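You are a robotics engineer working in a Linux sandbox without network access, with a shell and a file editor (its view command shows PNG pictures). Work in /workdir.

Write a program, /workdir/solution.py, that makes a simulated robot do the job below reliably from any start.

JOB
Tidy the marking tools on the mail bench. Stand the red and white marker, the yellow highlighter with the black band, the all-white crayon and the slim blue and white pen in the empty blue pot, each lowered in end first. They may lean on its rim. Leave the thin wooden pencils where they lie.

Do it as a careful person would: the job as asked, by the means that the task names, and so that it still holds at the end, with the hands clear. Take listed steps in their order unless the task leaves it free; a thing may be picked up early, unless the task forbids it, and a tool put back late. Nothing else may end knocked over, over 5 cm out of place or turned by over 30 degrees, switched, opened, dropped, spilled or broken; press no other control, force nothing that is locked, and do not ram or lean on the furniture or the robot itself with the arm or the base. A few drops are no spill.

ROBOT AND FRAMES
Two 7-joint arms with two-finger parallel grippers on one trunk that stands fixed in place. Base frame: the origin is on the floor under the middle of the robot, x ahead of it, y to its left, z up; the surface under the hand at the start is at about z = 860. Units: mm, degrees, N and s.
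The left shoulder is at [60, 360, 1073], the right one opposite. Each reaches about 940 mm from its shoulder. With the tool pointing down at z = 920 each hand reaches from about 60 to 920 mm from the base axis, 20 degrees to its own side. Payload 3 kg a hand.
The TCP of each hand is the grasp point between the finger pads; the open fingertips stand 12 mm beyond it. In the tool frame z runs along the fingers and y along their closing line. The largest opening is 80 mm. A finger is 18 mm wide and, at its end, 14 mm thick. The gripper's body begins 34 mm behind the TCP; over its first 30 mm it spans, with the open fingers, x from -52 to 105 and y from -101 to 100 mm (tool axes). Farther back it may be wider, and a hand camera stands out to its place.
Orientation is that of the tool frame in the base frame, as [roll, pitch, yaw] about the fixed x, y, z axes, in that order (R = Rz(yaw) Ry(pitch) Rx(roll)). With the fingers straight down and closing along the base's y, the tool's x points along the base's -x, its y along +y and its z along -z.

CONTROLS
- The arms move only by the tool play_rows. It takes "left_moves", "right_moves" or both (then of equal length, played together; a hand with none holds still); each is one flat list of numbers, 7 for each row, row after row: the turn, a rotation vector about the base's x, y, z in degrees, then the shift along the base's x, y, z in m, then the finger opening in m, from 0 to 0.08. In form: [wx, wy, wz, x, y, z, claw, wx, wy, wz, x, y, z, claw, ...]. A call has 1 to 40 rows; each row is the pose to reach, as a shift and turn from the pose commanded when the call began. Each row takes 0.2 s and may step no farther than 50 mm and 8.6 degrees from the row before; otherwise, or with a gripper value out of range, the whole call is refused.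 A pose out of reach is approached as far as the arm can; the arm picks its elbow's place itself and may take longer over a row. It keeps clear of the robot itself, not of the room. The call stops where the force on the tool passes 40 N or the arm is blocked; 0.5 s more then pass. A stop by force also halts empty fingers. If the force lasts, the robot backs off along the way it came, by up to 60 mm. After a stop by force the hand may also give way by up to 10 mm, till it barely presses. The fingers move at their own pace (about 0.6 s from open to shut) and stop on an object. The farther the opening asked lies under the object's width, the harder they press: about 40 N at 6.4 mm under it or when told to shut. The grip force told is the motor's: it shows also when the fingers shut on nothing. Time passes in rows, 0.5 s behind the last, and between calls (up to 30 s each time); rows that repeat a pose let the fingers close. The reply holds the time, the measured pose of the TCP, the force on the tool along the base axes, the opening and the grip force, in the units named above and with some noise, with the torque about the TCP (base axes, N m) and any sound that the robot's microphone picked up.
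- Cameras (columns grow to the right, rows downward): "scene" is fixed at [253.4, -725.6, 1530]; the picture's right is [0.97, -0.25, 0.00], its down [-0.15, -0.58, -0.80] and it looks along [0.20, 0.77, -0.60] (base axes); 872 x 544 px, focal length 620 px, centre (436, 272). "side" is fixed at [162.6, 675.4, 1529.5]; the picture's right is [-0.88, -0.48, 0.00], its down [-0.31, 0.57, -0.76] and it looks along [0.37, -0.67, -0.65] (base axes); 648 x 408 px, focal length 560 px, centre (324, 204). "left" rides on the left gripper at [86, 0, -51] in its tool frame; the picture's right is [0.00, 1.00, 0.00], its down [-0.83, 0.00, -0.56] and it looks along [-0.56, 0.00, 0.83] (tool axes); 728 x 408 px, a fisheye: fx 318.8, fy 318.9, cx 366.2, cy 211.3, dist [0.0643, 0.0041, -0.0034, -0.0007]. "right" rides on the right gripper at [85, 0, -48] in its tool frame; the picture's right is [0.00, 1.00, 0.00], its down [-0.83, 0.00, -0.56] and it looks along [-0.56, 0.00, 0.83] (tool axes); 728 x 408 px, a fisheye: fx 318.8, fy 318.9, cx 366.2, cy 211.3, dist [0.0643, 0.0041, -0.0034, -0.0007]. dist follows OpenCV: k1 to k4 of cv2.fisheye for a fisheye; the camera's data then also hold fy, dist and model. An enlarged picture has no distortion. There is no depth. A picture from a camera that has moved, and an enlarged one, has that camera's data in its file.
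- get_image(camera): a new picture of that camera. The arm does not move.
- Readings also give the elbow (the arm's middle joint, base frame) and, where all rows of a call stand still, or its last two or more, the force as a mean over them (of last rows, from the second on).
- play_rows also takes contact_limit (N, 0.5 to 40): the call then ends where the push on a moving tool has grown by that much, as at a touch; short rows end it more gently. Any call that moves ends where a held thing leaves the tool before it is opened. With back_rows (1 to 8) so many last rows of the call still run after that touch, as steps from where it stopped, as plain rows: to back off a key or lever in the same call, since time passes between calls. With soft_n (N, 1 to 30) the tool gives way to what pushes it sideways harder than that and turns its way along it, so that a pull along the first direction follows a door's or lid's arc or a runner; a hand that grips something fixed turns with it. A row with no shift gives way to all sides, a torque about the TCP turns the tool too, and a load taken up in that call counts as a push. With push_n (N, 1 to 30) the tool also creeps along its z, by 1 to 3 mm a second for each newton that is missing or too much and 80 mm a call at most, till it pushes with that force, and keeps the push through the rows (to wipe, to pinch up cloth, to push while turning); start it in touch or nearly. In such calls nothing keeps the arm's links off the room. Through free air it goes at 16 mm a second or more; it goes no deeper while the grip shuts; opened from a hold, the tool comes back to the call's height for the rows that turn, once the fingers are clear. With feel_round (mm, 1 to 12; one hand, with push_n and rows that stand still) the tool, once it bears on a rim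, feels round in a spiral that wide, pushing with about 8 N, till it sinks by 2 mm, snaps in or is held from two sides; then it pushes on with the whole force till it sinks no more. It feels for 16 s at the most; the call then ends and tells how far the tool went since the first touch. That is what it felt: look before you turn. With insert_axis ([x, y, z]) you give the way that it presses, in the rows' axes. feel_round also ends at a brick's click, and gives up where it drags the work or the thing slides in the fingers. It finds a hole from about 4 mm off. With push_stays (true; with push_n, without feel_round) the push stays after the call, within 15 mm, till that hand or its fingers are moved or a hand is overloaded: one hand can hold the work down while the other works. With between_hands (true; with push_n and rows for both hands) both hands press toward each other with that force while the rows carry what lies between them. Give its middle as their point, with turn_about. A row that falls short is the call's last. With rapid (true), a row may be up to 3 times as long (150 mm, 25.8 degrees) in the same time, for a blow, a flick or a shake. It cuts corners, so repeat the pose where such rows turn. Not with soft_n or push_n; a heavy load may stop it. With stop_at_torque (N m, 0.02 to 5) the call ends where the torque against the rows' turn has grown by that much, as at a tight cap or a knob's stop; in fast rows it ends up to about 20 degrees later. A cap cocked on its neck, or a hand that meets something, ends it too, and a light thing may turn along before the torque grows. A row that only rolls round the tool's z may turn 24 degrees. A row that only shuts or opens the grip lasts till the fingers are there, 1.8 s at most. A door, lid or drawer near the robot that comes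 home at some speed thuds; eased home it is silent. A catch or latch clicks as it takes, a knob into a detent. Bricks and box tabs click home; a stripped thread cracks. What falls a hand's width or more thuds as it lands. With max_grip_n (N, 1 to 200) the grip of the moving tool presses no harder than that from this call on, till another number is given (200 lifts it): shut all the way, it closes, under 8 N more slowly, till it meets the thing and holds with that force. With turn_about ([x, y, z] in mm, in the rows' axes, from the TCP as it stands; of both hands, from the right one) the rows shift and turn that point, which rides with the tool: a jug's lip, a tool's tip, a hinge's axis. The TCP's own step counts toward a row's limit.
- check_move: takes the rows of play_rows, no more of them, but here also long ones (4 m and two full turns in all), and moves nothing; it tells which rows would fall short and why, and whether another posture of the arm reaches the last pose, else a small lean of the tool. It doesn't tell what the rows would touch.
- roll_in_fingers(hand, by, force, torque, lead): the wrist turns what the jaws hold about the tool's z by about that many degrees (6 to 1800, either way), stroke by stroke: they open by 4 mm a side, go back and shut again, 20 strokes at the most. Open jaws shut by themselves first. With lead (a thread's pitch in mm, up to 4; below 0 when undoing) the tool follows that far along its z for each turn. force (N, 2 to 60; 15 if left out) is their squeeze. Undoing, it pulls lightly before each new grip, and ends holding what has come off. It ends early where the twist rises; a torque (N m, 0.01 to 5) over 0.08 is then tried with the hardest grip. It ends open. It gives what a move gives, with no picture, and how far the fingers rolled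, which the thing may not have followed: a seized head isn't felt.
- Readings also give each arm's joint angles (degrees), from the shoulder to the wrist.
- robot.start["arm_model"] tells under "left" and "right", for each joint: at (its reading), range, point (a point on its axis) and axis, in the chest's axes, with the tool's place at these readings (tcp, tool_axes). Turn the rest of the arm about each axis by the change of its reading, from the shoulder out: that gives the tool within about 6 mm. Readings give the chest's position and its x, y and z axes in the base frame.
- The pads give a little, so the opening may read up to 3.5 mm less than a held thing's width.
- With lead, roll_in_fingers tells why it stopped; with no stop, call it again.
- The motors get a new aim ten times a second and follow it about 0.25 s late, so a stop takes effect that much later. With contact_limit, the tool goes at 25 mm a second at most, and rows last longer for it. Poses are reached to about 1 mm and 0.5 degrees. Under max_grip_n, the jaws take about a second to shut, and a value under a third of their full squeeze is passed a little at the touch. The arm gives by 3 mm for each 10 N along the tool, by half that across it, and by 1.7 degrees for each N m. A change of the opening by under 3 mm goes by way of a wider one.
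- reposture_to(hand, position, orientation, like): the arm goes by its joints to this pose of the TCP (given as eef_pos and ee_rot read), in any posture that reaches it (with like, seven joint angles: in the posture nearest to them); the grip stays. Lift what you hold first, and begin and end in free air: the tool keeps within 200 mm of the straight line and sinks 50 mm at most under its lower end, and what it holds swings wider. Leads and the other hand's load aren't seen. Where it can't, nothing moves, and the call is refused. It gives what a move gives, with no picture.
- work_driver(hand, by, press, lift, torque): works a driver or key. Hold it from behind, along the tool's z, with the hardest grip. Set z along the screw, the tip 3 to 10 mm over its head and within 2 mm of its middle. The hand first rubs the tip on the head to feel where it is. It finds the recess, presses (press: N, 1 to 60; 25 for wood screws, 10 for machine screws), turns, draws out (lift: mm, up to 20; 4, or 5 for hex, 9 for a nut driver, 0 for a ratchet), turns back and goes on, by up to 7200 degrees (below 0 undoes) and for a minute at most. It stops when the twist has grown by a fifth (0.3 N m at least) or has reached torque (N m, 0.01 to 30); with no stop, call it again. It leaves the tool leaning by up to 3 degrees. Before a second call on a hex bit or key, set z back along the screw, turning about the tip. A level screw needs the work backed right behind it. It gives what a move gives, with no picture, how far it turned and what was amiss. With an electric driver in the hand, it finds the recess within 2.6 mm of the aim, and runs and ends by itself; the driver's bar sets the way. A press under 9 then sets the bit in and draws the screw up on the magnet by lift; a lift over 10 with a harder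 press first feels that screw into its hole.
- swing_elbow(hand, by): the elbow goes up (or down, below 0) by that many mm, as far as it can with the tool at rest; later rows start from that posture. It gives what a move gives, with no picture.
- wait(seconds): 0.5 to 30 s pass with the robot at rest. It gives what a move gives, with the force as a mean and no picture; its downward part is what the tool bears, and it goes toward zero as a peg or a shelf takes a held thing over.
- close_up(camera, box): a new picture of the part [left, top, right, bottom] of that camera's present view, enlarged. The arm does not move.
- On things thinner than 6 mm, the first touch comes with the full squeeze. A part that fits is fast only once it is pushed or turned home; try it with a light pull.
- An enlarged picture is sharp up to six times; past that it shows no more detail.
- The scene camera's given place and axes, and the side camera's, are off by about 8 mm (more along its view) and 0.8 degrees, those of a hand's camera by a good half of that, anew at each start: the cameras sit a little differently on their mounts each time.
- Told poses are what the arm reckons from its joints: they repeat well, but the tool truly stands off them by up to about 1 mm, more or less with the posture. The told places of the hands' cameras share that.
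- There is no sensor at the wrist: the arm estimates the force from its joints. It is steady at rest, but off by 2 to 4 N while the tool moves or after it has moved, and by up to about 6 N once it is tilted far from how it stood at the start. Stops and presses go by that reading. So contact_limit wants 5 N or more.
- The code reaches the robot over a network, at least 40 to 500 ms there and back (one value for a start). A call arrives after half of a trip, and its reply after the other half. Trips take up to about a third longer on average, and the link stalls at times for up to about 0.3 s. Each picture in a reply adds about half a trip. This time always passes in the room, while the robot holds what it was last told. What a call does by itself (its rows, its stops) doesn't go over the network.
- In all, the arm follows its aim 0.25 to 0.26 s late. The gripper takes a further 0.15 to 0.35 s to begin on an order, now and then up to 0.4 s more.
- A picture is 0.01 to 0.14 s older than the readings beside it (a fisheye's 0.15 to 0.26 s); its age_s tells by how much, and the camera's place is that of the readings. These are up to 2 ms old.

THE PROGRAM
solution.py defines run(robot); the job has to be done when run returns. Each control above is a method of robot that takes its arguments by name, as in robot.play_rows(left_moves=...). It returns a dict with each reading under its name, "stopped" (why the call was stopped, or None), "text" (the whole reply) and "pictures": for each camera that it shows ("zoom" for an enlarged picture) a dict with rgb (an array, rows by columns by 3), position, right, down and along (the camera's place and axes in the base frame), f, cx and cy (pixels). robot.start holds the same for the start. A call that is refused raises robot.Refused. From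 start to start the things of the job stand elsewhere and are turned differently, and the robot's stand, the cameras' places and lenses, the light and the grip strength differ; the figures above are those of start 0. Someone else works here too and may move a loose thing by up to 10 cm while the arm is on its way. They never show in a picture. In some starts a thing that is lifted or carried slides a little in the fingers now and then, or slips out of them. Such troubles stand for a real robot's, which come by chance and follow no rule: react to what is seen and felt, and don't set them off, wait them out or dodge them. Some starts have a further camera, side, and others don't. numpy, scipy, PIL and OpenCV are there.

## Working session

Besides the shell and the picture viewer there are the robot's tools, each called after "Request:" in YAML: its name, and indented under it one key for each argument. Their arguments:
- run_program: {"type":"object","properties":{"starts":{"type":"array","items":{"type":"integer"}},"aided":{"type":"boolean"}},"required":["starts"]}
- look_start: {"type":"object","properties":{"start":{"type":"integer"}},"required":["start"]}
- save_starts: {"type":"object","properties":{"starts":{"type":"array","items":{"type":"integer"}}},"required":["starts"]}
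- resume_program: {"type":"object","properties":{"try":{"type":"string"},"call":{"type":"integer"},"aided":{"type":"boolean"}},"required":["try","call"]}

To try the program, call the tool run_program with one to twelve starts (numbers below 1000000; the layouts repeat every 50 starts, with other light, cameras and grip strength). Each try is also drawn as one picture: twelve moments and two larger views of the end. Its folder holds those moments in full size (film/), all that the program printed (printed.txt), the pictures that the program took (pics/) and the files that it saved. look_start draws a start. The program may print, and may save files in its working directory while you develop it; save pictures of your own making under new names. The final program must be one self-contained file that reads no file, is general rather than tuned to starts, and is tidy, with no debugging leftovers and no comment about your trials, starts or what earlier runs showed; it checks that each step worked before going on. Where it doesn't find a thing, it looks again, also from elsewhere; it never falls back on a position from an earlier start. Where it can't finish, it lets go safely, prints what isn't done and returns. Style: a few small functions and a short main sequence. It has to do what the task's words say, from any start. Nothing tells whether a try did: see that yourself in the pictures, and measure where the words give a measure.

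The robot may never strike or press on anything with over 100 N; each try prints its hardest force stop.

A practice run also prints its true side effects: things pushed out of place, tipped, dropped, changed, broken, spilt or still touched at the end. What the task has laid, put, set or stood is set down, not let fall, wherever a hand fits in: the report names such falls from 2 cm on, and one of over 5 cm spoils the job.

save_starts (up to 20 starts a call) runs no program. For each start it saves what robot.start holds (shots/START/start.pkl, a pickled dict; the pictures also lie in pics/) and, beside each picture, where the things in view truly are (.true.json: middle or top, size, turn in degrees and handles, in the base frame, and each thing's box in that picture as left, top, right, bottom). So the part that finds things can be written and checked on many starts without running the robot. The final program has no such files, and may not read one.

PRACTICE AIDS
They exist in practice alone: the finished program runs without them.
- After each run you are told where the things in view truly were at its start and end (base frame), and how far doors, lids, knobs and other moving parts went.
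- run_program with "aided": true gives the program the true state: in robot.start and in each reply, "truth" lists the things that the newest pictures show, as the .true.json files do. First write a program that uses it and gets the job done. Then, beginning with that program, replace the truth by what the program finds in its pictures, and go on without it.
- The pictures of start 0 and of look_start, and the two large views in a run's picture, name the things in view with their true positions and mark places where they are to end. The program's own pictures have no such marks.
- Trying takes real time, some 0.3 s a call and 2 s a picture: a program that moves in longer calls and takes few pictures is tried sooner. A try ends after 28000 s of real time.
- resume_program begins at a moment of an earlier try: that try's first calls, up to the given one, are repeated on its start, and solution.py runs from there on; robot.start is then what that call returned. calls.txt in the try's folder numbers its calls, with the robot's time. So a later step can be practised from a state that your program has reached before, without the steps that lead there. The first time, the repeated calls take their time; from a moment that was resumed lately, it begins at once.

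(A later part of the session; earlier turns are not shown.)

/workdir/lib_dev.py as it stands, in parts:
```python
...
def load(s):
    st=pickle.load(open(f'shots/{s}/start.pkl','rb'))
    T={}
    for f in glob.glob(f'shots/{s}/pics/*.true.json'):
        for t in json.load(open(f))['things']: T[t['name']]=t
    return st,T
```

```bash
cd /workdir && sed -n '/PLAN crayon/,/tidy crayon FAILED/p' runs/017_start43/trace.txt | grep -v "lying near\|stop:" | head -28 | cut -c1-210; grep "lying crayon" runs/017_start43/trace.txt; python3 - <<'EOF'
import json
L=json.load(open('runs/017_start43/log.json')); last=None
for i,l in enumerate(L):
    if 108<l['n']<170:
        t=l['truth']; s=(t['lumber crayon']['centre'],t['lumber crayon']['tilt'],t['marker']['centre'],t['highlighter']['centre'],t['pencil pot']['centre'])
        if s!=last: print(i,l['n'],l['tag'],*s)
        last=s
EOF
grep "PLAN marker" runs/017_start39/trace.txt
```

```text
[109 245s] PLAN crayon ('left', 10, 12, array([357., 261., 876., 180., -10., 110.]), array([374., 176., 969., 163.,  77.,  84.]))
[111 252s]   pot1 0.45 at [392.2 158.5] err [0.2 1.5]
[118 268s]   pick ok w 12.2
[119 268s]   place (array([374., 175., 969., 164.,  77.,  84.]), 'room 3.5', 'gap 3.9')
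[122 272s]   pot1 0.54 at [392.5 154.7] err [ 0.5 -2.3]
[122 272s]   held crayon 0.28 at [ 371.4  152.  1088.8] err [  1.4 -11.    3.8] [-1.8 -2.2  2.3  8.1]
[123 272s]   place (array([373., 181., 967., 159.,  71.,  63.]), 'room 0.8', 'gap 1.0')
[125 279s]       move fell short in lower_in left [ 362.9  183.7 1056.7  158.4   71.4   62.5] off [-12.1   2.9 103.2  -0.3  -0.   -0.1] [  36.4  -34.7  -36.   164.1   62.6   64.5 -135.6] w 12.2
[126 281s]   lower FAILED
[140 310s]   pot4 0.66 at [391.4 157.1] err [-0.6  0.1]
[140 310s]   standing marker 0.24 at [375.  146.9 931.2] err [-0.  -0.1 -0.8] [-15.5  -0.1 -16.6 -13.1   0.5   1. ]
[140 310s]   standing highlighter 0.3 at [399.6 162.7 926.1] err [-2.4 -0.3 -0.9] [ -9.6 -21.9  15.4  16.8   3.   -1. ]
[141 310s]   place (array([410., 162., 967., 192.,  75., 112.]), 'room 1.0', 'gap 2.3')
[144 317s]   pot1 0.59 at [392.7 155. ] err [ 0.7 -2. ]
[144 317s]   held crayon 0.27 at [ 417.   155.  1086.7] err [  2.  -16.    4.7] [-2.6 -1.9  3.9  0.5]
[145 317s]   place (array([377., 186., 968., 181.,  69., 113.]), 'room 2.2', 'gap 3.5')
[147 327s]       move fell short in lower_in left [376.7 186.4 967.4 180.9  69.3 113. ] off [ 0.  -0.4 13.9  0.1  0.2  0. ] [  16.6  -24.9   -7.   173.1  105.9   53.3 -148.2] w 12.2
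[148 327s]   pot1 0.4 at [394.4 142.1] err [-0.6 -1.9]
[151 333s]   lower ok
[165 360s]   pot4 0.41 at [393.2 143.9] err [-1.8 -0.1]
[165 360s]   standing marker 0.28 at [377.6 132.1 933.1] err [-1.4 -0.9  1.1] [-15.4  -3.1 -15.7 -14.    2.2   1. ]
[165 360s]   standing highlighter 0.26 at [401.7 150.8 927. ] err [-2.3 -0.2  1. ] [ -5.3 -21.8  13.8  17.9   3.5  -1. ]
[165 360s]   standing crayon 0.01 NONE [16.5 -0.  -8.4 25.  -0.   1. ] [16.5 -0.  -8.4 25.  -0.   1. ]
[165 360s] tidy crayon FAILED
[278 604s] PLAN crayon ('left', 45, 12, array([477., 154., 876., 180., -45., 154.]), array([385., 168., 969., 173.,  45., 115.]))
[280 614s]   pot1 0.42 at [395.1 140.7] err [-0.9 -3.3]
[287 629s]   pick ok w 13.8
[288 629s]   place (array([397., 161., 969., 180.,  36.,   0.]), 'room 1.1', 'gap 3.5')
[27 47s]   lying crayon 0.3 at [340.8 305.7 867. ] err [-5.2 -0.3  0. ]
[192 410s]   lying crayon 0.09 NONE [332.2 635.6 185.4]
[266 576s]   lying crayon 0.29 at [434.1 174.9 867. ] err [-2.9 -0.1  1. ]
34 111 watch [346.0, 306.0, 867.0] 0 [376.0, 146.0, 932.0] [402.0, 163.0, 927.0] [392.0, 157.0, 905.0]
38 121 check_grip crayon [370.0, 163.0, 1085.0] 88 [376.0, 146.0, 932.0] [402.0, 163.0, 927.0] [392.0, 157.0, 905.0]
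40 131 look_into_pot [401.0, 532.0, 1206.0] 35 [375.0, 147.0, 932.0] [402.0, 163.0, 927.0] [392.0, 157.0, 905.0]
44 143 check_grip crayon [415.0, 171.0, 1082.0] 85 [375.0, 147.0, 932.0] [402.0, 163.0, 927.0] [392.0, 157.0, 905.0]
46 148 watch [376.0, 189.0, 918.0] 79 [379.0, 133.0, 932.0] [404.0, 151.0, 926.0] [395.0, 144.0, 905.0]
47 156 look_into_pot [376.0, 189.0, 918.0] 78 [379.0, 133.0, 932.0] [404.0, 151.0, 926.0] [395.0, 144.0, 905.0]
[39 105s] PLAN marker ('right', 45, 20, array([607.,  86., 876., 180., -45., 307.]), array([762.,  -0., 979., 178.,  53., 278.]))
[93 260s] PLAN marker ('right', 45, 20, array([608.,  85., 876., 180., -45., 307.]), array([762.,  -0., 979., 178.,  53., 278.]))
[147 418s] PLAN marker ('right', 20, 20, array([608.,  85., 876., 180., -20., 307.]), array([762.,  -0., 979., 174.,  77., 274.]))
```

```bash
cd /workdir && ls && cmp final.py solution.py; cmp sol_v2_12of12.py solution.py; wc -l p*.py solution.py; cat mk.sh; ls runs | tail -20
```

```text
__pycache__
_all.py
dev.py
e1.py
e10.py
e11.py
e12.py
e2.py
e3.py
e4.py
e5.py
e6.py
e7.py
e8.py
e9.py
ed.py
exp.py
final.py
ins.py
kin.py
lib_dev.py
mk.sh
mont.py
motion.py
o0.txt
o1.txt
o2.txt
off.py
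p1_head.py
p2_arm.py
p3_see.py
p4_plan.py
p5_job.py
pics
rep.py
replay.py
runs
seq.py
shots
sol_v1_12of12.py
sol_v2_12of12.py
solution.py
start0
stub.py
t.py
t1.py
t10.py
t11.py
t12.py
t13.py
t14.py
t15.py
t16.py
t17.py
t18.py
t19.py
t2.py
t20.py
t21.py
t22.py
t23.py
t24.py
t25.py
t26.py
t27.py
t3.py
t4.py
t5.py
t6.py
t7.py
t8.py
t9.py
   85 p1_head.py
  125 p2_arm.py
  310 p3_see.py
  132 p4_plan.py
  180 p5_job.py
  832 solution.py
 1664 total
cat p1_head.py p2_arm.py p3_see.py p4_plan.py p5_job.py > final.py
if [ "$1" = final ]; then cp final.py solution.py; else cat final.py dev.py > solution.py; fi
python3 -m py_compile solution.py; wc -l final.py
014_start30
014_start31
015_start21
015_start23
015_start26
016_start32
016_start33
016_start34
016_start35
016_start36
016_start37
016_start38
016_start39
016_start40
016_start41
016_start42
016_start43
017_start39
017_start40
017_start43
```

```bash
cd /workdir && sed -n 1,430p solution.py
```

```text
"""Stand the marker, the highlighter, the crayon and the pen in the blue pot.

A tool is gripped near one end with the hand tilted, swung upright and lowered till it meets the
pot's floor. All seeing is done with the two hand cameras: the idle hand watches the working one.

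Lengths are in mm, angles in degrees. A pose is [x, y, z, roll, pitch, yaw]; a tool's place is the
pair of its ends, cap first; a grip is a tool's place in the frame of the hand that holds it.
"""
from collections import namedtuple
from itertools import combinations, product

import cv2
import numpy as np
from scipy import ndimage
from scipy.optimize import least_squares
from scipy.spatial.transform import Rotation as Rot

BENCH = 860.0
POT_RADIUS, POT_BORE = 36.0, 31.5
POT_FLOOR, POT_RIM = BENCH + 4, BENCH + 90
PARCEL = np.array([100.0, 140.0, 70.0])
BACK_ROWS = (320, 25), (350, 45), (455, 2000)  # machines and bookshelf: distance from the front edge, height
TRAVEL = BENCH + 215  # a hand this high passes over the filled pot
UP = np.array([0.0, 0.0, 1.0])

# A colour is told by how it differs from the bench's: in log brightness, log red/green and log green/blue.
RED, YELLOW, BLUE = (-0.5, 0.9, -0.1), (-0.1, 0.1, 0.95), (-0.5, -0.28, -0.65)
WHITE, CREAM, BLACK = (0.3, -0.09, -0.21), (0.28, -0.06, -0.11), (-0.9, -0.03, -0.14)
NAVY, CARDBOARD = (-1.0, -0.22, -0.35), (-0.15, 0.16, 0.3)

Rod = namedtuple("Rod", "name length radius joints colours")  # its colours meet at these shares of its length
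MARKER = Rod("marker", 135, 8.0, (0.32, 0.56, 0.75), (RED, WHITE, RED, WHITE))
HIGHLIGHTER = Rod("highlighter", 135, 7.5, (0.56, 0.75), (YELLOW, BLACK, YELLOW))
CRAYON = Rod("crayon", 115, 7.0, (0.14, 0.86), (WHITE, CREAM, WHITE))
PEN = Rod("pen", 135, 4.5, (0.32, 0.56, 0.75), (BLUE, WHITE, BLUE, WHITE))
POT = Rod("pot", POT_RIM - BENCH, POT_RADIUS, (), (NAVY,))
TOOLS = MARKER, HIGHLIGHTER, CRAYON, PEN
SEATS = {MARKER: 215.0, HIGHLIGHTER: 300.0, CRAYON: 45.0, PEN: 130.0}  # each tool's side of the pot


def unit(vectors):
    return vectors / (np.linalg.norm(vectors, axis=-1, keepdims=True) + 1e-12)


def heading(degrees):
    angle = np.radians(degrees)
    return np.stack([np.cos(angle), np.sin(angle), np.zeros_like(angle)], -1)


def bearing(vector):
    return np.degrees(np.arctan2(vector[1], vector[0]))


def turn_of(poses):
    return Rot.from_euler("xyz", np.asarray(poses)[..., 3:], degrees=True)


def unwrapped(angles, yaw):
    """The same roll, pitch and yaw, counted so that the roll is near 180 and the yaw near `yaw`."""
    middle = np.array([180.0, 0.0, yaw])
    return (angles - middle + 180) % 360 - 180 + middle


def shifted(pose, by):
    return pose + np.r_[by, 0, 0, 0]


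def raised(pose):
    return shifted(pose, UP * max(TRAVEL - pose[2], 0))


def in_hand(pose, points):
    return turn_of(pose).inv().apply(points - pose[:3])


def in_room(pose, points):
    return points @ turn_of(pose).as_matrix().T + pose[:3]


def steps_between(start, end, mm=40.0, degrees=7.5):
    """Poses from one pose (or batch of poses) to another, each within one row of the one before."""
    span = np.atleast_2d(end - start)
    turn = np.abs(span[:, 3]) + np.linalg.norm(span[:, 4:], axis=1)
    count = max(np.linalg.norm(span[:, :3], axis=1).max() / mm, turn.max() / degrees)
    return np.linspace(start, end, int(count) + 2)[1:]


# ---------------------------------------------------------------- arms

WRIST = 0, 0, -250, 60


def finger_balls(opening):
    """Balls (x, y, z, radius) that fill out the fingers, in the hand's frame."""
    return [(x, side * (opening / 2 + y), z, 7) for side in (-1, 1) for x in (-4, 4)
            for y, z in ((7, 7), (7, -3), (13, -14), (19, -24), (19, -32))]


def hand_balls(opening):
    body = [(0, y, -60, 26) for y in range(-78, 79, 26)] + [(0, y, -47, 13) for y in (-90, 90)]
    fittings = [(-40, -9, -55, 16), (-40, 9, -55, 16), (93, 0, -69, 23)]
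    wrist = [(0, -55, -125, 48), (0, 55, -125, 48), (0, 0, -180, 58), WRIST]
    return np.array(finger_balls(opening) + body + fittings + wrist, float)


class Arm:
    """One arm: its latest readings, its moves, its camera and a model of its joints."""

    def __init__(self, robot, name):
        self.robot, self.name, self.side = robot, name, 1 if name == "left" else -1
        self.model = {key: np.array(value) for key, value in robot.start["arm_model"][name].items()}
        self.mount_error, self.bench_colour = np.zeros(6), np.zeros(3)
        self.opening, self.failed_grasps = 80.0, []
        self.read(robot.start, 180.0)
        self.first_pose, self.first_view = self.pose, View(self, robot.start["pictures"][name])

    def read(self, reply, yaw):
        self.pose = np.r_[reply[self.name + "_eef_pos"], unwrapped(reply[self.name + "_ee_rot"], yaw)]
        self.joints = np.array(reply[self.name + "_joint angles"])
        self.width = reply[self.name + "_width"]

    def holds(self, tool):
        return -6 < self.width - 2 * tool.radius < 3

    def failures_at(self, pose):
        return sum(np.abs(grasp - pose).max() < 20 for grasp in self.failed_grasps)

    def path(self, goals, *step):
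        corners = np.array([self.pose, *goals])
        legs = [steps_between(start, end, *step) for start, end in zip(corners, corners[1:])]
        return np.concatenate(legs + [corners[-1:]] * 3)

    def rows(self, path):
        turns = (turn_of(path) * turn_of(self.pose).inv()).as_rotvec(degrees=True)
        for before, turn in zip(turns, turns[1:]):  # count on past half a turn
            turn[:] = min(turn, turn - 360 * unit(turn), key=lambda same: np.linalg.norm(same - before))
        rows = np.c_[turns, (path - self.pose)[:, :3] / 1000, np.full(len(path), self.opening / 1000)]
        return {self.name + "_moves": rows.ravel().tolist()}

    def move(self, *goals, opening=None, mm=40.0, **limits):
        """Go through the poses; true if the last one was reached without a stop."""
        self.opening = self.opening if opening is None else opening
        path = self.path(goals, mm)
        for part in np.split(path, range(22, len(path), 22)):
            reply = self.robot.play_rows(**self.rows(part), **limits)
            self.read(reply, (part[0, 5] + part[-1, 5]) / 2)
            if reply["stopped"] or np.abs(self.pose - part[-1]).max() > 6:
                return False
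        return True

    def settle(self, pose):
        """Take the pose with the elbow back in its usual place, from which it wanders over many moves."""
        try:
            self.read(self.robot.reposture_to(hand=self.name, position=pose[:3].tolist(), orientation=pose[3:].tolist(),
                                              like=[-10, -30, -10, 125, 0, 85, -100]), pose[5])
        except self.robot.Refused:
            pass

    def look(self, at=None):
        """A picture from this hand's camera, enlarged around the points `at` if they are given."""
        if at is not None:
            pixels = self.first_view.pixels(in_room(self.first_pose, in_hand(self.pose, at)))
            low, high = np.clip([pixels.min(0), pixels.max(0)], 0, self.first_view.image.shape[1::-1]).astype(int)
            if min(high - low) > 30:
                reply = self.robot.close_up(camera=self.name, box=np.r_[low, high].tolist())
                return View(self, reply["pictures"]["zoom"])
        return View(self, self.robot.get_image(camera=self.name)["pictures"][self.name])

    def can_follow(self, goals):
        try:
            return "short" not in self.robot.check_move(**self.rows(self.path(goals, 200.0, 30.0)))["text"]
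        except self.robot.Refused:
            return False

    def reckon(self, joints):
        """For a batch of joint angles: the TCP, the hand's turn, and each joint's point and axis."""
        model = self.model
        turn, shift, points, axes = Rot.identity(len(joints)), self.robot.start["chest position"], [], []
        for point, axis, angle in zip(model["point"], model["axis"], (joints - model["at"]).T):
            points.append(turn.apply(point) + shift)
            axes.append(turn.apply(axis))
            turn = turn * Rot.from_rotvec(np.outer(angle, axis), degrees=True)
            shift = points[-1] - turn.apply(point)
        hand = turn * Rot.from_matrix(model["tool_axes"].T)
        return turn.apply(model["tcp"]) + shift, hand, np.stack(points, 1), np.stack(axes, 1)

    def rehearse(self, routes, bench):
        """For each route what the arm has to spare, in degrees to a joint's limit or in steps of 3 mm from
        its wrist and forearm to the nearest thing; below 0 if the route can't be followed."""
        joints = np.tile(self.joints, (len(routes), 1))
        low, high = self.model["range"].T
        corners = [np.tile(self.pose, (len(routes), 1)), *np.swapaxes(routes, 0, 1)]
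        spare = np.full(len(routes), 90.0)
        for goal in np.concatenate([steps_between(a, b, 50.0, 12.0) for a, b in zip(corners, corners[1:])]):
            before, wanted = joints, turn_of(goal)
            for _ in range(3):
                tcp, turn, points, axes = self.reckon(joints)
                error = np.c_[goal[:, :3] - tcp, (wanted * turn.inv()).as_rotvec() * 300]
                effect = np.concatenate([np.cross(axes, tcp[:, None] - points), axes * 300], 2)
                step = effect @ np.linalg.solve(effect.swapaxes(1, 2) @ effect + 20 * np.eye(6), error[..., None])
                joints = np.clip(joints + np.degrees(step[..., 0]), low, high)
            lost = (np.linalg.norm(error, axis=1) > 12) | (np.abs(joints - before).max(1) > 35)
            elbow, wrist, across = points[:, 3], points[:, 5], self.side * axes[:, 5]
            links = [wrist + y * across + share * (elbow - wrist) for y in (-95, -25, 45) for share in (0, 0.3)]
            links = np.array([*links, tcp + wanted.apply(WRIST[:3])])
            to_other_arm = np.linalg.norm(links - points[:, 0] * [1, -1, 1], axis=-1) - 170
            room = np.min([gap_to_things(bench, links), links[..., 2] - BENCH, to_other_arm], axis=(0, 1))
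            spare = np.min([spare, *(joints - low).T, *(high - joints).T, (room - WRIST[3]) / 3], axis=0)
            spare[lost] = -90
        return spare


# ---------------------------------------------------------------- cameras

class View:
    """A picture from a hand camera, and the way from places in the room to its pixels."""

    def __init__(self, arm, picture):
        self.arm, self.picture = arm, picture
        self.eye, self.axes = np.array(picture["position"]), np.c_[picture["right"], picture["down"], picture["along"]]
        smooth = cv2.GaussianBlur(np.float32(picture["rgb"]), (0, 0), 0.3 + picture["f"] / 750)
        red, green, blue = np.log(smooth + 6).transpose(2, 0, 1)
        rows, columns = np.indices(red.shape)
        seen = np.float32(np.hypot(columns - picture["cx"], rows - picture["cy"]) < 1.15 * picture["f"])
        for *centre, radius in finger_balls(arm.width):
            circle = in_room(arm.pose, centre) + (radius + 3) * heading(np.arange(0.0, 360, 45)) @ self.axes.T
            cv2.fillConvexPoly(seen, np.int32(self.pixels(circle)), 0)
        self.image = np.dstack([(red + green + blue) / 3, red - green, green - blue, seen])

    def pixels(self, points):
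        picture, error = self.picture, self.arm.mount_error
        local = ((points - self.eye) @ self.axes - error[:3]) @ Rot.from_rotvec(error[3:], degrees=True).as_matrix()
        flat = local[..., :2] / np.maximum(local[..., 2:], 1)
        if picture.get("model") == "fisheye":
            slope = np.hypot(flat[..., :1], flat[..., 1:]) + 1e-9
            angle = np.arctan(slope)
            flat *= angle * np.polyval([*picture["dist"][::-1], 1], angle ** 2) / slope
        return flat * [picture["f"], picture.get("fy", picture["f"])] + [picture["cx"], picture["cy"]]

    def sample(self, points):
        """The colours at a table of points, and whether each is in view."""
        values = cv2.remap(self.image, np.float32(self.pixels(points)), None, cv2.INTER_LINEAR)
        return values[..., :3] - np.float32(self.arm.bench_colour), values[..., 3] > 0.99

    def across(self, points, ways):
        """At points on an edge: the colour just before it, the contrast to that beyond, and the trust in both."""
        pixel = np.linalg.norm(points - self.eye, axis=-1, keepdims=True) / self.picture["f"]
        steps = ways * (pixel + np.resize([0.4, 1.3, 2.2], points.shape[-2])[:, None])
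        (before, seen), (beyond, seen_too) = self.sample(points - steps), self.sample(points + steps)
        return before, before - beyond, (seen & seen_too) * np.minimum(1.2 / pixel[..., 0], 1) ** 3


def plane(height):
    """A table of points 2 mm apart over the whole working area; x grows by row and y by column."""
    x, y = np.mgrid[160:1000:2.0, -700:700:2.0]
    return np.dstack([x, y, np.full_like(x, height)])


def grain(view, grid):
    colour, seen = view.sample(grid)
    fine = cv2.GaussianBlur(colour[..., 0], (0, 0), 1) - cv2.GaussianBlur(colour[..., 0], (0, 0), 4)
    return np.where(seen & (np.linalg.norm(grid - view.eye, axis=-1) < 650), np.tanh(fine / 0.06), np.nan)


def matched_spots(first, second, grid, half=16, reach=10):
    """Pairs of points of the grid at which two views show the same patch of grain."""
    pairs, wide = [], half + reach
    for row, column in product(*(range(wide, size - wide, half) for size in grid.shape[:2])):
        patch = first[row - half:row + half + 1, column - half:column + half + 1]
        window = second[row - wide:row + wide + 1, column - wide:column + wide + 1]
        if np.isfinite(patch.sum() + window.sum()):
            match = cv2.matchTemplate(window, patch, cv2.TM_CCOEFF_NORMED)
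            peak = np.maximum(match - match.max() + 0.15, 0)
            if match.max() > 0.7 and peak[1:-1, 1:-1].sum() > 0.999 * peak.sum():
                shift = 2 * (np.array(ndimage.center_of_mass(peak)) - reach)
                pairs.append((grid[row, column], grid[row, column] + np.r_[shift, 0]))
    return np.reshape(pairs, (-1, 2, 3))


def calibrate(arms, views):
    """Find how the cameras sit on their mounts, since all views must agree on where the bench's grain lies,
    and what colour the bench has for each."""
    def corrected(index, points, errors):
        view, error = views[index], errors[index]
        eye = view.eye + view.axes @ error[:3]
        rays = Rot.from_rotvec(view.axes @ error[3:], degrees=True).apply(points - view.eye)
        return (eye + rays * (BENCH - eye[2]) / rays[:, 2:])[:, :2]

    def misfit(unknown):
        mounts, postures = np.split(unknown.reshape(-1, 6), [len(arms)])
        errors = mounts[[arms.index(view.arm) for view in views]] + postures
        gaps = [corrected(a, spots[:, 0], errors) - corrected(b, spots[:, 1], errors) for a, b, spots in matches]
        gaps = np.arcsinh(np.concatenate(gaps) / 0.3) * 0.3  # things that rise from the bench count for little
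        return np.concatenate([gaps, mounts / np.repeat([5, 0.5], 3), postures / np.repeat([0.6, 0.1], 3)], None)

    grid = plane(BENCH)
    grains = [grain(view, grid) for view in views]
    matches = [(a, b, matched_spots(grains[a], grains[b], grid)) for a, b in combinations(range(len(views)), 2)]
    matches = [match for match in matches if len(match[2])]
    unknown = least_squares(misfit, np.zeros(6 * (len(arms) + len(views))), max_nfev=60).x
    for arm, error in zip(arms, unknown.reshape(-1, 6)):
        colours = [views[index].sample(points[None])[0][0] for *pair, spots in matches
                   for index, points in zip(pair, spots.swapaxes(0, 1)) if views[index].arm is arm]
        arm.mount_error += error
        arm.bench_colour += np.median(np.concatenate(colours), axis=0)


# ---------------------------------------------------------------- finding things

SHARES = np.arange(0.025, 1, 0.05)
ARC = heading(np.linspace(-45, 45, 6))


def climb(score, seeds, spread, enough):
    """Random search from the best seeds on: the best parameters, or None if they don't score enough."""
    pool, dice = np.atleast_2d(seeds), np.random.default_rng(0)
    for shrink in np.geomspace(1, 0.06, 12):
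        best = pool[np.argsort(-score(pool))[:int(5 + 50 * shrink)]]
        pool = np.r_[best, dice.choice(best, 400) + dice.normal(size=(400, len(spread))) * spread * shrink]
    scores = score(pool)
    return pool[scores.argmax()] if scores.max() >= enough else None


def peaks(scores, grid, count):
    rows, columns = np.nonzero(scores == ndimage.maximum_filter(scores, 7))
    return grid[rows, columns, :2][np.argsort(-scores[rows, columns])[:count]]


def likeness(contrast, colour):
    """1 where a contrast is that of this colour on the bench, 0 where it is no nearer to it than no contrast."""
    weights = np.float32([0.4, 1, 1])
    miss = (((contrast - np.float32(colour)) * weights) ** 2).sum(-1) / ((colour * weights) ** 2).sum(-1)
    return np.maximum(1 - miss, 0)


def behind_pot(points, eye, pot):
    """Whether the pot's wall hides the points from this eye."""
    offset, ray = (points - pot)[..., :2], eye - points
    ray = ray / np.linalg.norm(ray[..., :2], axis=-1, keepdims=True)
    nearest = -(offset * ray[..., :2]).sum(-1)
    square = POT_RADIUS ** 2 + nearest ** 2 - (offset ** 2).sum(-1)
    half = np.sqrt(np.maximum(square, 0))
    wall = np.where(nearest > half, nearest - half, nearest + half)
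    return (square > 0) & (wall > 0) & (points[..., 2] + wall * ray[..., 2] < POT_RIM)


def behind_rod(points, eye, rod, ends):
    rays, (first, last) = unit(points - eye), unit(ends - eye)
    share = np.clip((rays - first) @ (last - first) / ((last - first) @ (last - first) + 1e-9), 0, 1)
    depth = np.interp(share, [0, 1], np.linalg.norm(ends - eye, axis=1))
    aside = np.linalg.norm(rays - first - share[..., None] * (last - first), axis=-1) * depth
    return (aside < rod.radius) & (depth < np.linalg.norm(points - eye, axis=-1))


def outline(rod, places, eye):
    """The edges that this eye sees of a rod, for a batch of places: points on them, the way across each,
    its weight, and the colours before and beyond it."""
    along = unit(places[:, 1:] - places[:, :1])
    across = unit(np.cross(along, places[:, :1] - eye))
    facing = np.cross(along, across)
    colours = np.array([*rod.colours, (0, 0, 0)])
    middle = places[:, :1] + along * rod.length * SHARES[:, None]
    spread = np.linalg.norm(np.cross(along, unit(middle - eye)), axis=-1, keepdims=True)
    bands = colours[np.searchsorted(rod.joints, SHARES)]
    edges = [(middle + side * across * rod.radius, side * across, spread, bands, 0) for side in (-1, 1)]
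    for band, share in enumerate((0, *rod.joints, 1), -1):
        middle, sign = places[:, :1] + along * rod.length * share, 1 if share else -1
        way = sign * np.cross(unit(middle - eye), across)
        bulge = facing if 0 < share < 1 else facing * np.sign((facing * way).sum(-1, keepdims=True))
        arc = rod.radius * (ARC[:, :1] * bulge + ARC[:, 1:2] * across)
        edges.append((middle + arc, way, 1, *colours[[band, band + 1]][::sign]))
    return [np.concatenate(parts, 1) for parts in zip(*(np.broadcast_arrays(*edge) for edge in edges))]


def rod_score(views, rod, places, on_bench=False, weigh=lambda points, eye: 1):
    """How well the views show the rod at each of a batch of places: 0 by chance, 0.75 at best."""
    total = count = 0
    for view in views:
        points, ways, weight, own, other = outline(rod, places, view.eye)
        own, other = own[0], other[0]
        colour, contrast, trust = view.across(points, ways)
        miss = np.linalg.norm((colour - own) * [0.12, 1, 1], axis=-1) / (0.2 + 0.35 * np.hypot(*own.T[1:]))
        plain = np.exp(-miss ** 2) * (0.2 + 0.8 * np.tanh(np.linalg.norm(contrast, axis=-1) / 0.35))
        match = np.where(on_bench | other.any(-1), (plain + 2 * likeness(1.2 * contrast, own - other)) / 3, plain)
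        total += ((match - 0.25) * weight[..., 0] * trust * weigh(points, view.eye)).mean(1)
        count += trust.mean(1)
    return total / np.maximum(count, 0.7)


def stands_out(views, tool, places):
    """1 where a lying tool's hue differs from what is on both of its sides; 0 for such as the margin of a sheet."""
    hues = np.array(tool.colours)[np.searchsorted(tool.joints, SHARES)] * [0, 1, 1]
    along, total, count = places[:, 1:] - places[:, :1], 0, 0.1
    line = places[:, :1] + SHARES[:, None] * along
    aside = np.cross(unit(along), UP) * (tool.radius + np.resize([4, 10, 16, 22], (len(SHARES), 1)))
    for view in views:
        colours, seen = map(np.array, zip(*(view.sample(line + side * aside) for side in (0, -1, 1))))
        share = ((colours[0] - colours[1:]) * hues).sum(-1) / (hues ** 2).sum(-1)
        total, count = total + (share.clip(-1, 1) * seen.all(0)).sum(-1), count + seen.all(0).sum(-1)
    return np.clip(2 * total.min(0) / count, 0, 1)


def find_lying(views, tool, pot, enough, near=None):
    """The place of a tool that lies on the bench, or None. It is sought everywhere, or in line with `near`."""
    def places(spots):
        middle = np.insert(spots[..., :2], 2, BENCH + tool.radius, axis=-1)
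        return middle[..., None, :] + heading(spots[..., 2:]) * [[tool.length / 2], [-tool.length / 2]]

    def score(spots):
        edges = rod_score(views, tool, places(spots), True, lambda points, eye: ~behind_pot(points, eye, pot))
        moved = 0 if near is None else np.linalg.norm(places(spots) - near, axis=-1).max(1)
        return edges - 0.15 * (1 - stands_out(views, tool, places(spots))) - 0.1 * moved ** 2 / (moved ** 2 + 100)

    best = climb(score, lying_seeds(views, tool) if near is None else seeds_in_line(near), [6, 6, 4], enough)
    return None if best is None else places(best)


def seeds_in_line(ends):
    middles = ends.mean(0) + np.outer(np.linspace(-0.8, 0.8, 17), ends[0] - ends[1])
    return np.insert(middles[:, :2], 2, bearing(ends[0] - ends[1]), axis=1)


def lying_seeds(views, tool):
    """Every way (x, y, heading) in which the tool could lie with its cap on a spot of the cap's colour."""
    grid, spots, turns = plane(BENCH + tool.radius), [], np.arange(0.0, 360, 6)
    for view in views:
        colour, seen = view.sample(grid)
        around = (cv2.medianBlur(np.uint8(colour.clip(-2, 2) * 60 + 128.5), 31) - np.float32(128)) / 60
        spots += [*peaks(cv2.GaussianBlur(likeness(colour - around, tool.colours[0]) * seen, (0, 0), 2), grid, 20)]
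    to_middle = heading(turns)[:, :2] * tool.length * (tool.joints[0] - 1) / 2
```

```bash
cd /workdir && sed -n 430,840p solution.py
```

```text
    to_middle = heading(turns)[:, :2] * tool.length * (tool.joints[0] - 1) / 2
    return np.concatenate([np.c_[spot + to_middle, turns] for spot in spots])


def find_held(views, tool, pose, grip):
    """The grip on a tool that may have slid and turned between the pads, or None."""
    def grips(slips):
        return grip @ Rot.from_euler("y", slips[..., 3:], degrees=True).as_matrix() + slips[..., None, :3]

    def score(slips):
        return rod_score(views, tool, in_room(pose, grips(slips))) - np.abs(slips) @ [0.002, 0.01, 0.002, 0.001]

    seeds = list(product(range(-18, 19, 6), [0], range(-18, 19, 6), range(-60, 61, 2)))
    best = climb(score, seeds, [3, 2, 3, 2], 0.05)
    return None if best is None else grips(best[None])[0] * [1, 0, 1]


def find_standing(views, tool, pot, others):
    """The place of a tool that stands in the pot beside the `others`, or None."""
    def places(leans):  # offsets from the pot's middle at its floor and at its rim; the foot's height; which end is up
        foot = np.c_[leans[:, :2] + pot[:2], POT_FLOOR + leans[:, 4]]
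        top = foot + tool.length * unit(np.insert(leans[:, 2:4] + pot[:2], 2, POT_RIM, axis=1) - foot)
        return np.where(leans[:, 5, None, None] > 0, np.stack([top, foot], 1), np.stack([foot, top], 1))

    def weigh(points, eye):  # it is dark deep in the pot
        hidden = [behind_pot(points, eye, pot), *(behind_rod(points, eye, *other) for other in others.items())]
        return np.clip((points[..., 2] - POT_FLOOR - 20) / 40, 0, 2) * ~np.any(hidden, axis=0)

    def score(leans):
        ends = places(leans)
        line = ends[:, :1] + SHARES[:, None] * (ends[:, 1:] - ends[:, :1])
        overlap = sum(np.maximum(tool.radius - 3 - gap_to_rod(line, *other).min(1), 0) for other in others.items())
        overlap += np.maximum(np.linalg.norm(leans[:, :4].reshape(-1, 2, 2), axis=-1) - reach - 2, 0).sum(1)
        return rod_score(views, tool, ends, weigh=weigh) - 0.03 * overlap - 0.003 * np.abs(leans[:, 4])

    reach = POT_BORE - tool.radius
    spots = [spot for spot in product(np.arange(-27.5, 28, 5.5), repeat=2) if np.hypot(*spot) < reach + 1]
    seeds = [(*foot, *mouth, 1, end) for foot, mouth, end in product(spots[::2], spots, (-1, 1))]
    best = climb(score, seeds, [8, 8, 3, 3, 3, 0], 0.5 / tool.radius)  # a slim tool fits by chance more easily
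    return None if best is None else places(best[None])[0]


def blueness(colour):
    return np.clip(colour[..., 1:].sum(-1) / -0.7, 0, 1)


def pot_score(views, spots):
    """How well the views show the pot's blue rim and dark wall at each of a batch of spots."""
    places = np.insert(spots, 2, BENCH, axis=1)[:, None] + np.outer([0, POT.length], UP)
    ring, total, count = heading(np.arange(0.0, 360, 5)), 0, 0
    for view in views:
        colour, contrast, trust = view.across(places[:, 1:] + ring * (POT_RADIUS - 0.4), ring)
        total += (blueness(colour) * blueness(contrast) * trust).mean(1)
        count += trust.mean(1)
    return total / np.maximum(count, 0.7) + rod_score(views, POT, places, True)


def find_pot(views):
    """The middle of the pot's foot, or None."""
    grid, seeds = plane(POT_RIM), []
    off_rim = np.hypot(*np.ogrid[-42:43:2, -42:43:2]) - POT_RADIUS
    ring = np.where(off_rim < 0, 1, -0.85) * (np.abs(off_rim) < 6)
    for view in views:
        colour, seen = view.sample(grid)
        seeds += [*peaks(cv2.filter2D(blueness(colour) * seen, -1, ring), grid, 10)]
    best = climb(lambda spots: pot_score(views, spots), seeds, [3, 3], 0.25)
    return None if best is None else np.r_[best, BENCH]


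def pot_has_moved(view, pot):
    """Whether a view from the side shows the pot elsewhere than it is thought to be."""
    seen = find_pot([view])
    return seen is not None and np.linalg.norm(np.cross(seen - pot, unit(pot - view.eye))) > 10


def find_obstacles(views):
    """The x of the bench's front edge, and boxes (two corners each) around the parcel and the things at the back."""
    def share(grid, test):
        samples = [view.sample(grid) for view in views]
        return sum(test(colour) * seen for colour, seen in samples) / (sum(seen for _, seen in samples) + 0.5)

    grid = plane(BENCH)
    bare = share(grid, lambda colour: np.linalg.norm(colour * [0.1, 1, 1], axis=-1) < 0.15)
    bare = bare[:, np.abs(grid[0, :, 1]) < 400].mean(1)
    front = grid[np.argmax(ndimage.minimum_filter1d(bare, 7) > 0.6 * bare.max()), 0, 0] - 6
    grid = plane(BENCH + PARCEL[2])
    brown = share(grid, lambda colour: likeness(colour, CARDBOARD)) ** 2 * (np.abs(grid[..., 0] - front - 230) < 170)
    middle = np.r_[peaks(ndimage.uniform_filter(brown, np.int32(PARCEL[:2] / 2)), grid, 1)[0], BENCH]
    half = PARCEL * [0.5, 0.5, 1] + 5
    rows = [([front + depth, -2000, 0], [2000, 2000, BENCH + height]) for depth, height in BACK_ROWS]
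    return front, np.array([(middle - half, middle + half), *rows])


# ---------------------------------------------------------------- planning

YAWS = range(0, 361, 20)


def gap_to_rod(points, rod, ends):
    along = unit(ends[1] - ends[0])
    nearest = ends[0] + np.clip((points - ends[0]) @ along, 4, rod.length - 4)[..., None] * along
    return np.linalg.norm(points - nearest, axis=-1) - rod.radius


def gap_to_things(bench, points, but=None):
    """Distance from each point to the nearest thing on the bench, the tool `but` aside."""
    off_wall = np.linalg.norm(points[..., :2] - bench.pot[:2], axis=-1) - (POT_RADIUS + POT_BORE) / 2
    gaps = [np.hypot(off_wall, np.maximum(points[..., 2] - POT_RIM, 0)) - (POT_RADIUS - POT_BORE) / 2]
    gaps += [np.linalg.norm(points - points.clip(*box), axis=-1) for box in bench.obstacles]
    gaps += [gap_to_rod(points, tool, ends) for tool, ends in {**bench.lying, **bench.standing}.items() if tool != but]
    return np.min(gaps, axis=0)


def hand_gap(bench, poses, opening, but):
    """How far the hand keeps from all things, and its body from the bench, at each of the poses."""
    balls = hand_balls(opening)
    centres = poses[:, None, :3] + balls[:, :3] @ turn_of(poses).as_matrix().swapaxes(1, 2)
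    heights = np.where(balls[:, 2] < -34, centres[..., 2] - BENCH, np.inf)
    return (np.minimum(gap_to_things(bench, centres, but), heights) - balls[:, 3]).min(1)


def grasp_pose(tool, ends, tilt, inset, yaw):
    """The pose that grips a lying tool `inset` from one end, the fingers slanting along it about as `yaw` says."""
    near, far = sorted(ends, key=lambda end: end @ heading(yaw))
    along = unit(far - near)
    place = np.r_[(near + along * (inset - 2))[:2], BENCH + 14 + tool.radius / 4]
    return np.r_[place, unwrapped([180, -tilt, bearing(along)], yaw)]


def grasps(bench, tool, tilts, insets):
    """The grasps of a lying tool for which the hand has room: (merit, pose, tilt, inset)."""
    ends = bench.lying[tool]
    yaws = bearing(ends[1] - ends[0]) + np.arange(-180, 541, 180)
    for tilt, inset, yaw in product(tilts, insets, yaws[np.abs(yaws - 180) < 230]):
        grasp = grasp_pose(tool, ends, tilt, inset, yaw)
        room = hand_gap(bench, np.linspace(grasp, raised(grasp), 8), 2 * tool.radius + 18, tool).min()
        if room > 1:
            yield 0.5 * min(room, 12) + 0.25 * tilt, grasp, tilt, inset


def lift_pose(bench, tool, grasp):
    """The pose to which a tool is lifted: well in from the bench's edge, unless something is in the way."""
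    line = np.linspace(*bench.lying[tool], 12)
    lift = np.array([max(bench.front + 100 - line[:, 0].mean(), 0), 0, TRAVEL - grasp[2]])
    room = min(hand_gap(bench, np.linspace(grasp, shifted(grasp, lift), 12), 2 * tool.radius, tool).min(),
               gap_to_things(bench, np.linspace(line, line + lift, 12), tool).min() - tool.radius)
    return shifted(grasp, lift if room > 7 else lift * UP)


def free_lanes(bench, tool):
    """The best straight ways down into the pot: their feet, their upward directions and their merits."""
    reach, heights = POT_BORE - tool.radius - 3.5, np.arange(10, 150, 10)
    spots = [share * reach * heading(angle) for share in (0.3, 0.6, 0.85, 1) for angle in np.arange(0.0, 360, 20)]
    feet, mouths = np.array([pair for pair in product(spots, spots)
                             if np.linalg.norm(pair[0] - pair[1]) < 14]).swapaxes(0, 1)
    rising = unit(mouths - feet + UP * (POT_RIM - POT_FLOOR))
    feet = feet + np.r_[bench.pot[:2], POT_FLOOR]
    gaps = gap_to_things(bench, feet[:, None] + heights[:, None] * rising[:, None], tool) - tool.radius
    gaps += 0.05 * np.maximum(80 - heights, 0)  # deep down the tip slides off what it grazes
    merits = 1.5 * np.minimum(gaps.min(1), 6.5) + 0.3 * mouths @ heading(SEATS[tool])
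    best = np.argsort(-merits)[:300]
    return feet[best], rising[best], merits[best]


def placements(bench, tool, grip, yaws):
    """For each yaw of the hand the best way into the pot: (merit, pose above it, pose at its floor)."""
    top, tip = sorted(grip, key=np.linalg.norm)
    pitch = np.degrees(np.arctan2(*(tip - top)[[0, 2]]))
    feet, rising, merits = free_lanes(bench, tool)
    for yaw in yaws:
        upright = turn_of([0, 0, 0, 180, pitch, yaw])
        turns = Rot.from_rotvec(np.cross(upright.apply(unit(top - tip)), rising)) * upright
        poses = np.c_[feet - turns.apply(tip), unwrapped(turns.as_euler("xyz", degrees=True), yaw)]
        room = np.min([hand_gap(bench, poses + np.pad(rising * rise, ((0, 0), (0, 3))), 2 * tool.radius + 4, tool)
                       for rise in (0, 15, 30)], axis=0)
        tried = sum(np.linalg.norm((poses - miss) * [1, 1, 0, 0, 0, 0.2], axis=1) < 10 for miss in bench.misses)
        merit = merits + np.minimum(room, 6) + np.minimum(room, 3) - 8 * tried
        best = merit.argmax()
        if room[best] > -8:
            yield merit[best], shifted(poses[best], rising[best] * 165), poses[best]


def best_route(bench, options):
    """Of the options (merit, arm, poses, ...) the best that its arm can follow, or None."""
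    ranked = []
    for arm in bench.arms:
        own = [option for option in options if option[1] is arm and arm.failures_at(option[2][1]) < 2]
        spares = arm.rehearse(np.array([option[2] for option in own]), bench) if own else []
        ranked += [(option[0] + 0.5 * min(spare, 14), option) for option, spare in zip(own, spares) if spare >= 0]
    ranked.sort(key=lambda pair: -pair[0])
    return next((option[1:] for _, option in ranked[:40] if option[1].can_follow(option[2])), None)


def plan_pick(bench, tool):
    """Choose an arm and a grasp that get the tool from the bench into the pot: (arm, poses, tilt, inset), or None."""
    options, ways_in = [], {}
    insets = [inset for inset in (12, 20, 30) if tool.length - inset > 100]
    for ease, grasp, tilt, inset in grasps(bench, tool, (45, 37, 29, 20, 10), insets):
        if (tilt, inset) not in ways_in:
            ways_in[tilt, inset] = list(placements(bench, tool, in_hand(grasp, bench.lying[tool]), YAWS))
        for arm, (merit, over, down) in product(bench.arms, ways_in[tilt, inset]):
            merit += ease - 0.2 * abs(inset - 20) - 0.01 * abs(over[5] - grasp[5]) - 4 * arm.failures_at(grasp)
            merit += 0.01 * min(arm.side * grasp[1], 0) + 3 * arm.side * heading(over[5])[1]
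            options.append((merit, arm, [raised(grasp), grasp, raised(grasp), over, down], tilt, inset))
    return best_route(bench, options)


def plan_shift(bench, tool):
    """The same for a tool that is hemmed in: an upright grasp that only takes it to the freest spot of the bench."""
    spots = np.array([(bench.front + x, y, BENCH) for x in (110, 170) for y in range(-250, 251, 25)])
    shift = (spots[gap_to_things(bench, spots, tool).argmax()] - bench.lying[tool].mean(0)) * [1, 1, 0]
    options = []
    for arm, (ease, grasp, tilt, inset) in product(bench.arms, grasps(bench, tool, [0], range(15, 80, 12))):
        route = [raised(grasp), grasp, raised(grasp), raised(shifted(grasp, shift)), shifted(grasp, shift)]
        options.append((ease + 0.02 * inset, arm, route, tilt, inset))
    return best_route(bench, options)


def plan_place(bench, arm, tool, grip, yaws):
    """Choose how the held tool goes into the pot: the poses above it and at its floor, or None."""
    plan = best_route(bench, [(merit + 3 * arm.side * heading(over[5])[1], arm, [over, down])
                              for merit, over, down in placements(bench, tool, grip, yaws)])
    return plan and plan[1]


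# ---------------------------------------------------------------- the job

LOOKOUTS = (480, 160, 340, -22, 0), (540, 400, 320, -25, 70), (570, 110, 280, -30, -90), (430, 350, 300, -20, -110)


class Bench:
    """The two arms, and where things were last seen."""

    def __init__(self, robot):
        self.arms = [Arm(robot, "left"), Arm(robot, "right")]
        self.pot, self.front, self.obstacles, self.lying, self.standing = None, None, [], {}, {}
        self.misses = []  # poses in the pot that the hand could not get down to

    def other(self, arm):
        return self.arms[1 - self.arms.index(arm)]

    def around_pot(self, radius, height):
        return self.pot + list(product((-radius, radius), (-radius, radius), (0, height)))

    def watch(self, arm):
        """The other hand's view of the pot and of what hangs over it."""
        return self.other(arm).look(self.around_pot(130, 260))


def park(bench, arm):
    """Lift the hand and take it out to its own side, from where it looks across the bench."""
    aside = 480 if bench.pot is None else max(480, arm.side * bench.pot[1] + 340)
    rest = np.array([400, arm.side * aside, BENCH + 380, 180, 25, 180 - 90 * arm.side])
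    arm.move(raised(arm.pose))
    arm.move(rest)
    arm.settle(rest)


def survey(bench, turn):
    """Look over the whole bench with both hands, from other places at each `turn`, and find all things anew."""
    views, offset = [], min(turn, 1) * 40 * heading(140.0 * turn)
    for arm in bench.arms:
        park(bench, bench.other(arm))
        for x, y, height, pitch, yaw in LOOKOUTS:
            arm.move(shifted([x, y * arm.side, BENCH + height, 180, pitch, 180 + yaw * arm.side], offset), opening=80)
            views.append(arm.look())
    park(bench, bench.arms[-1])
    if turn == 0:
        calibrate(bench.arms, views)
    bench.front, bench.obstacles = find_obstacles(views)
    bench.pot, bench.lying = find_pot(views), {}
    if bench.pot is not None:
        places = {tool: find_lying(views, tool, bench.pot, 0.12) for tool in TOOLS if tool not in bench.standing}
        bench.lying = {tool: place for tool, place in places.items() if place is not None}
        look_into_pot(bench)


def look_into_pot(bench, arm=None):
    """From four sides, see where the pot is and how the tools stand in it; true if the pot was found."""
    arm = arm or bench.arms[int(bench.pot[1] < 0)]
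    views, stretch = [], (bench.pot - arm.model["point"][0]) * [1, 1, 0]
    middle = bench.pot + 260 * UP - unit(stretch) * max(np.linalg.norm(stretch) - 640, 0)
    for yaw in bearing(stretch) + 180 + arm.side * np.linspace(-165, 70, 4):
        arm.move(np.r_[middle + 50 * heading(yaw), 180, 0, yaw], opening=80)
        views.append(arm.look(bench.around_pot(70, 140)))
    park(bench, arm)
    pot, bench.standing = find_pot(views), {}
    if pot is None:
        return False
    bench.pot = pot
    for tool in TOOLS:
        place = None if tool in bench.lying else find_standing(views, tool, pot, bench.standing)
        if place is not None:
            bench.standing[tool] = place
    return True


def pick(bench, arm, tool, above, tilt, inset):
    """Come down on the tool, looking again at each stage, and lift it: the grip on it, or None."""
    ends = bench.lying[tool]
    if not arm.move(above, opening=2 * tool.radius + 18):
        return None
    if pot_has_moved(bench.watch(arm), bench.pot):
        return None
    for height in 70, 0, None:
        seen = find_lying([arm.look()], tool, bench.pot, -0.05, near=ends)  # it is faint in the hand's shadow
        if seen is None or np.linalg.norm(seen - ends, axis=1).max() > 10:
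            return None
        if height is not None:
            ends = seen
            goal = shifted(grasp_pose(tool, ends, tilt, inset, above[5]), UP * height)
            arm.move(goal, contact_limit=8)
            if np.linalg.norm(arm.pose[:3] - goal[:3]) > 4:
                return None
    arm.move(opening=0)
    grip = in_hand(arm.pose, ends) * [1, 0, 1]
    if arm.holds(tool):
        arm.move(lift_pose(bench, tool, arm.pose))
    return grip if arm.holds(tool) else None


def lower_in(bench, arm, tool, over, down):
    """Lower the tool till it touches. Let go if that is at the pot's floor, else bring it back up."""
    rising = unit((over - down)[:3])
    if not arm.move(over):
        return False
    touched = not arm.move(shifted(down, -14 * rising), contact_limit=7)
    on_floor = touched and arm.holds(tool) and (arm.pose - down)[:3] @ rising < 15
    if not on_floor or pot_has_moved(bench.watch(arm), bench.pot):
        arm.move(over, mm=15)
        return False
    arm.move(opening=arm.width + 8)
    arm.move(shifted(arm.pose, 60 * rising), mm=10)
    arm.move(over)
    return True


def check_grip(bench, arm, tool, grip, over):
    """Bring the tool over the pot and see how it now sits in the hand: the grip, or None if something is amiss."""
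    if not arm.move(over) or not arm.holds(tool):
        return None
    views = arm.look(), bench.watch(arm)
    return None if pot_has_moved(views[1], bench.pot) else find_held(views, tool, arm.pose, grip)


def stand(bench, arm, tool, grip):
    """Stand the held tool in the pot; when something is amiss, look into the pot and try another way in."""
    for _ in range(4):
        way, aimed = plan_place(bench, arm, tool, grip, YAWS), None
        if way is None:
            return False
        seen = check_grip(bench, arm, tool, grip, way[0])
        if seen is not None:
            grip, aimed = seen, plan_place(bench, arm, tool, seen, [arm.pose[5]])
        if aimed and lower_in(bench, arm, tool, *aimed):
            return True
        park(bench, arm)
        if not arm.holds(tool):
            return False
        bench.misses.append((aimed or way)[1])
        look_into_pot(bench, bench.other(arm))
    return False


def lay_down(bench, arm, tool, pose):
    """Set the tool down at this pose if the hand holds it, then open the hand and take it away."""
    if arm.holds(tool):
        arm.move(raised(arm.pose), raised(pose))
        arm.move(pose, contact_limit=8)
    arm.move(opening=2 * tool.radius + 18)
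    park(bench, arm)


def tidy(bench, tool):
    """Take one tool from the bench to the pot; true if it is then seen standing there."""
    direct = plan_pick(bench, tool)
    plan = direct or plan_shift(bench, tool)
    if plan is None:
        return False
    arm, (above, grasp, *_, down), tilt, inset = plan
    grip = pick(bench, arm, tool, above, tilt, inset)
    if direct and grip is not None and stand(bench, arm, tool, grip):
        del bench.lying[tool], bench.misses[:]
        park(bench, arm)
        return look_into_pot(bench) and len(bench.standing) + len(bench.lying) == len(TOOLS)
    arm.failed_grasps.append(grasp)
    lay_down(bench, arm, tool, grasp if direct else down)
    return False


def run(robot):
    bench, tries = Bench(robot), dict.fromkeys(TOOLS, 0)
    for turn in range(16):
        survey(bench, turn)
        while bench.lying:
            tool = min(bench.lying, key=lambda tool: tries[tool] // 4)
            tries[tool] += 1
            if not tidy(bench, tool):
                break
        if len(bench.standing) == len(TOOLS):
            return
    missing = [tool.name for tool in TOOLS if tool not in bench.standing]
    print("Not done: not seen standing in the pot:", ", ".join(missing))
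```

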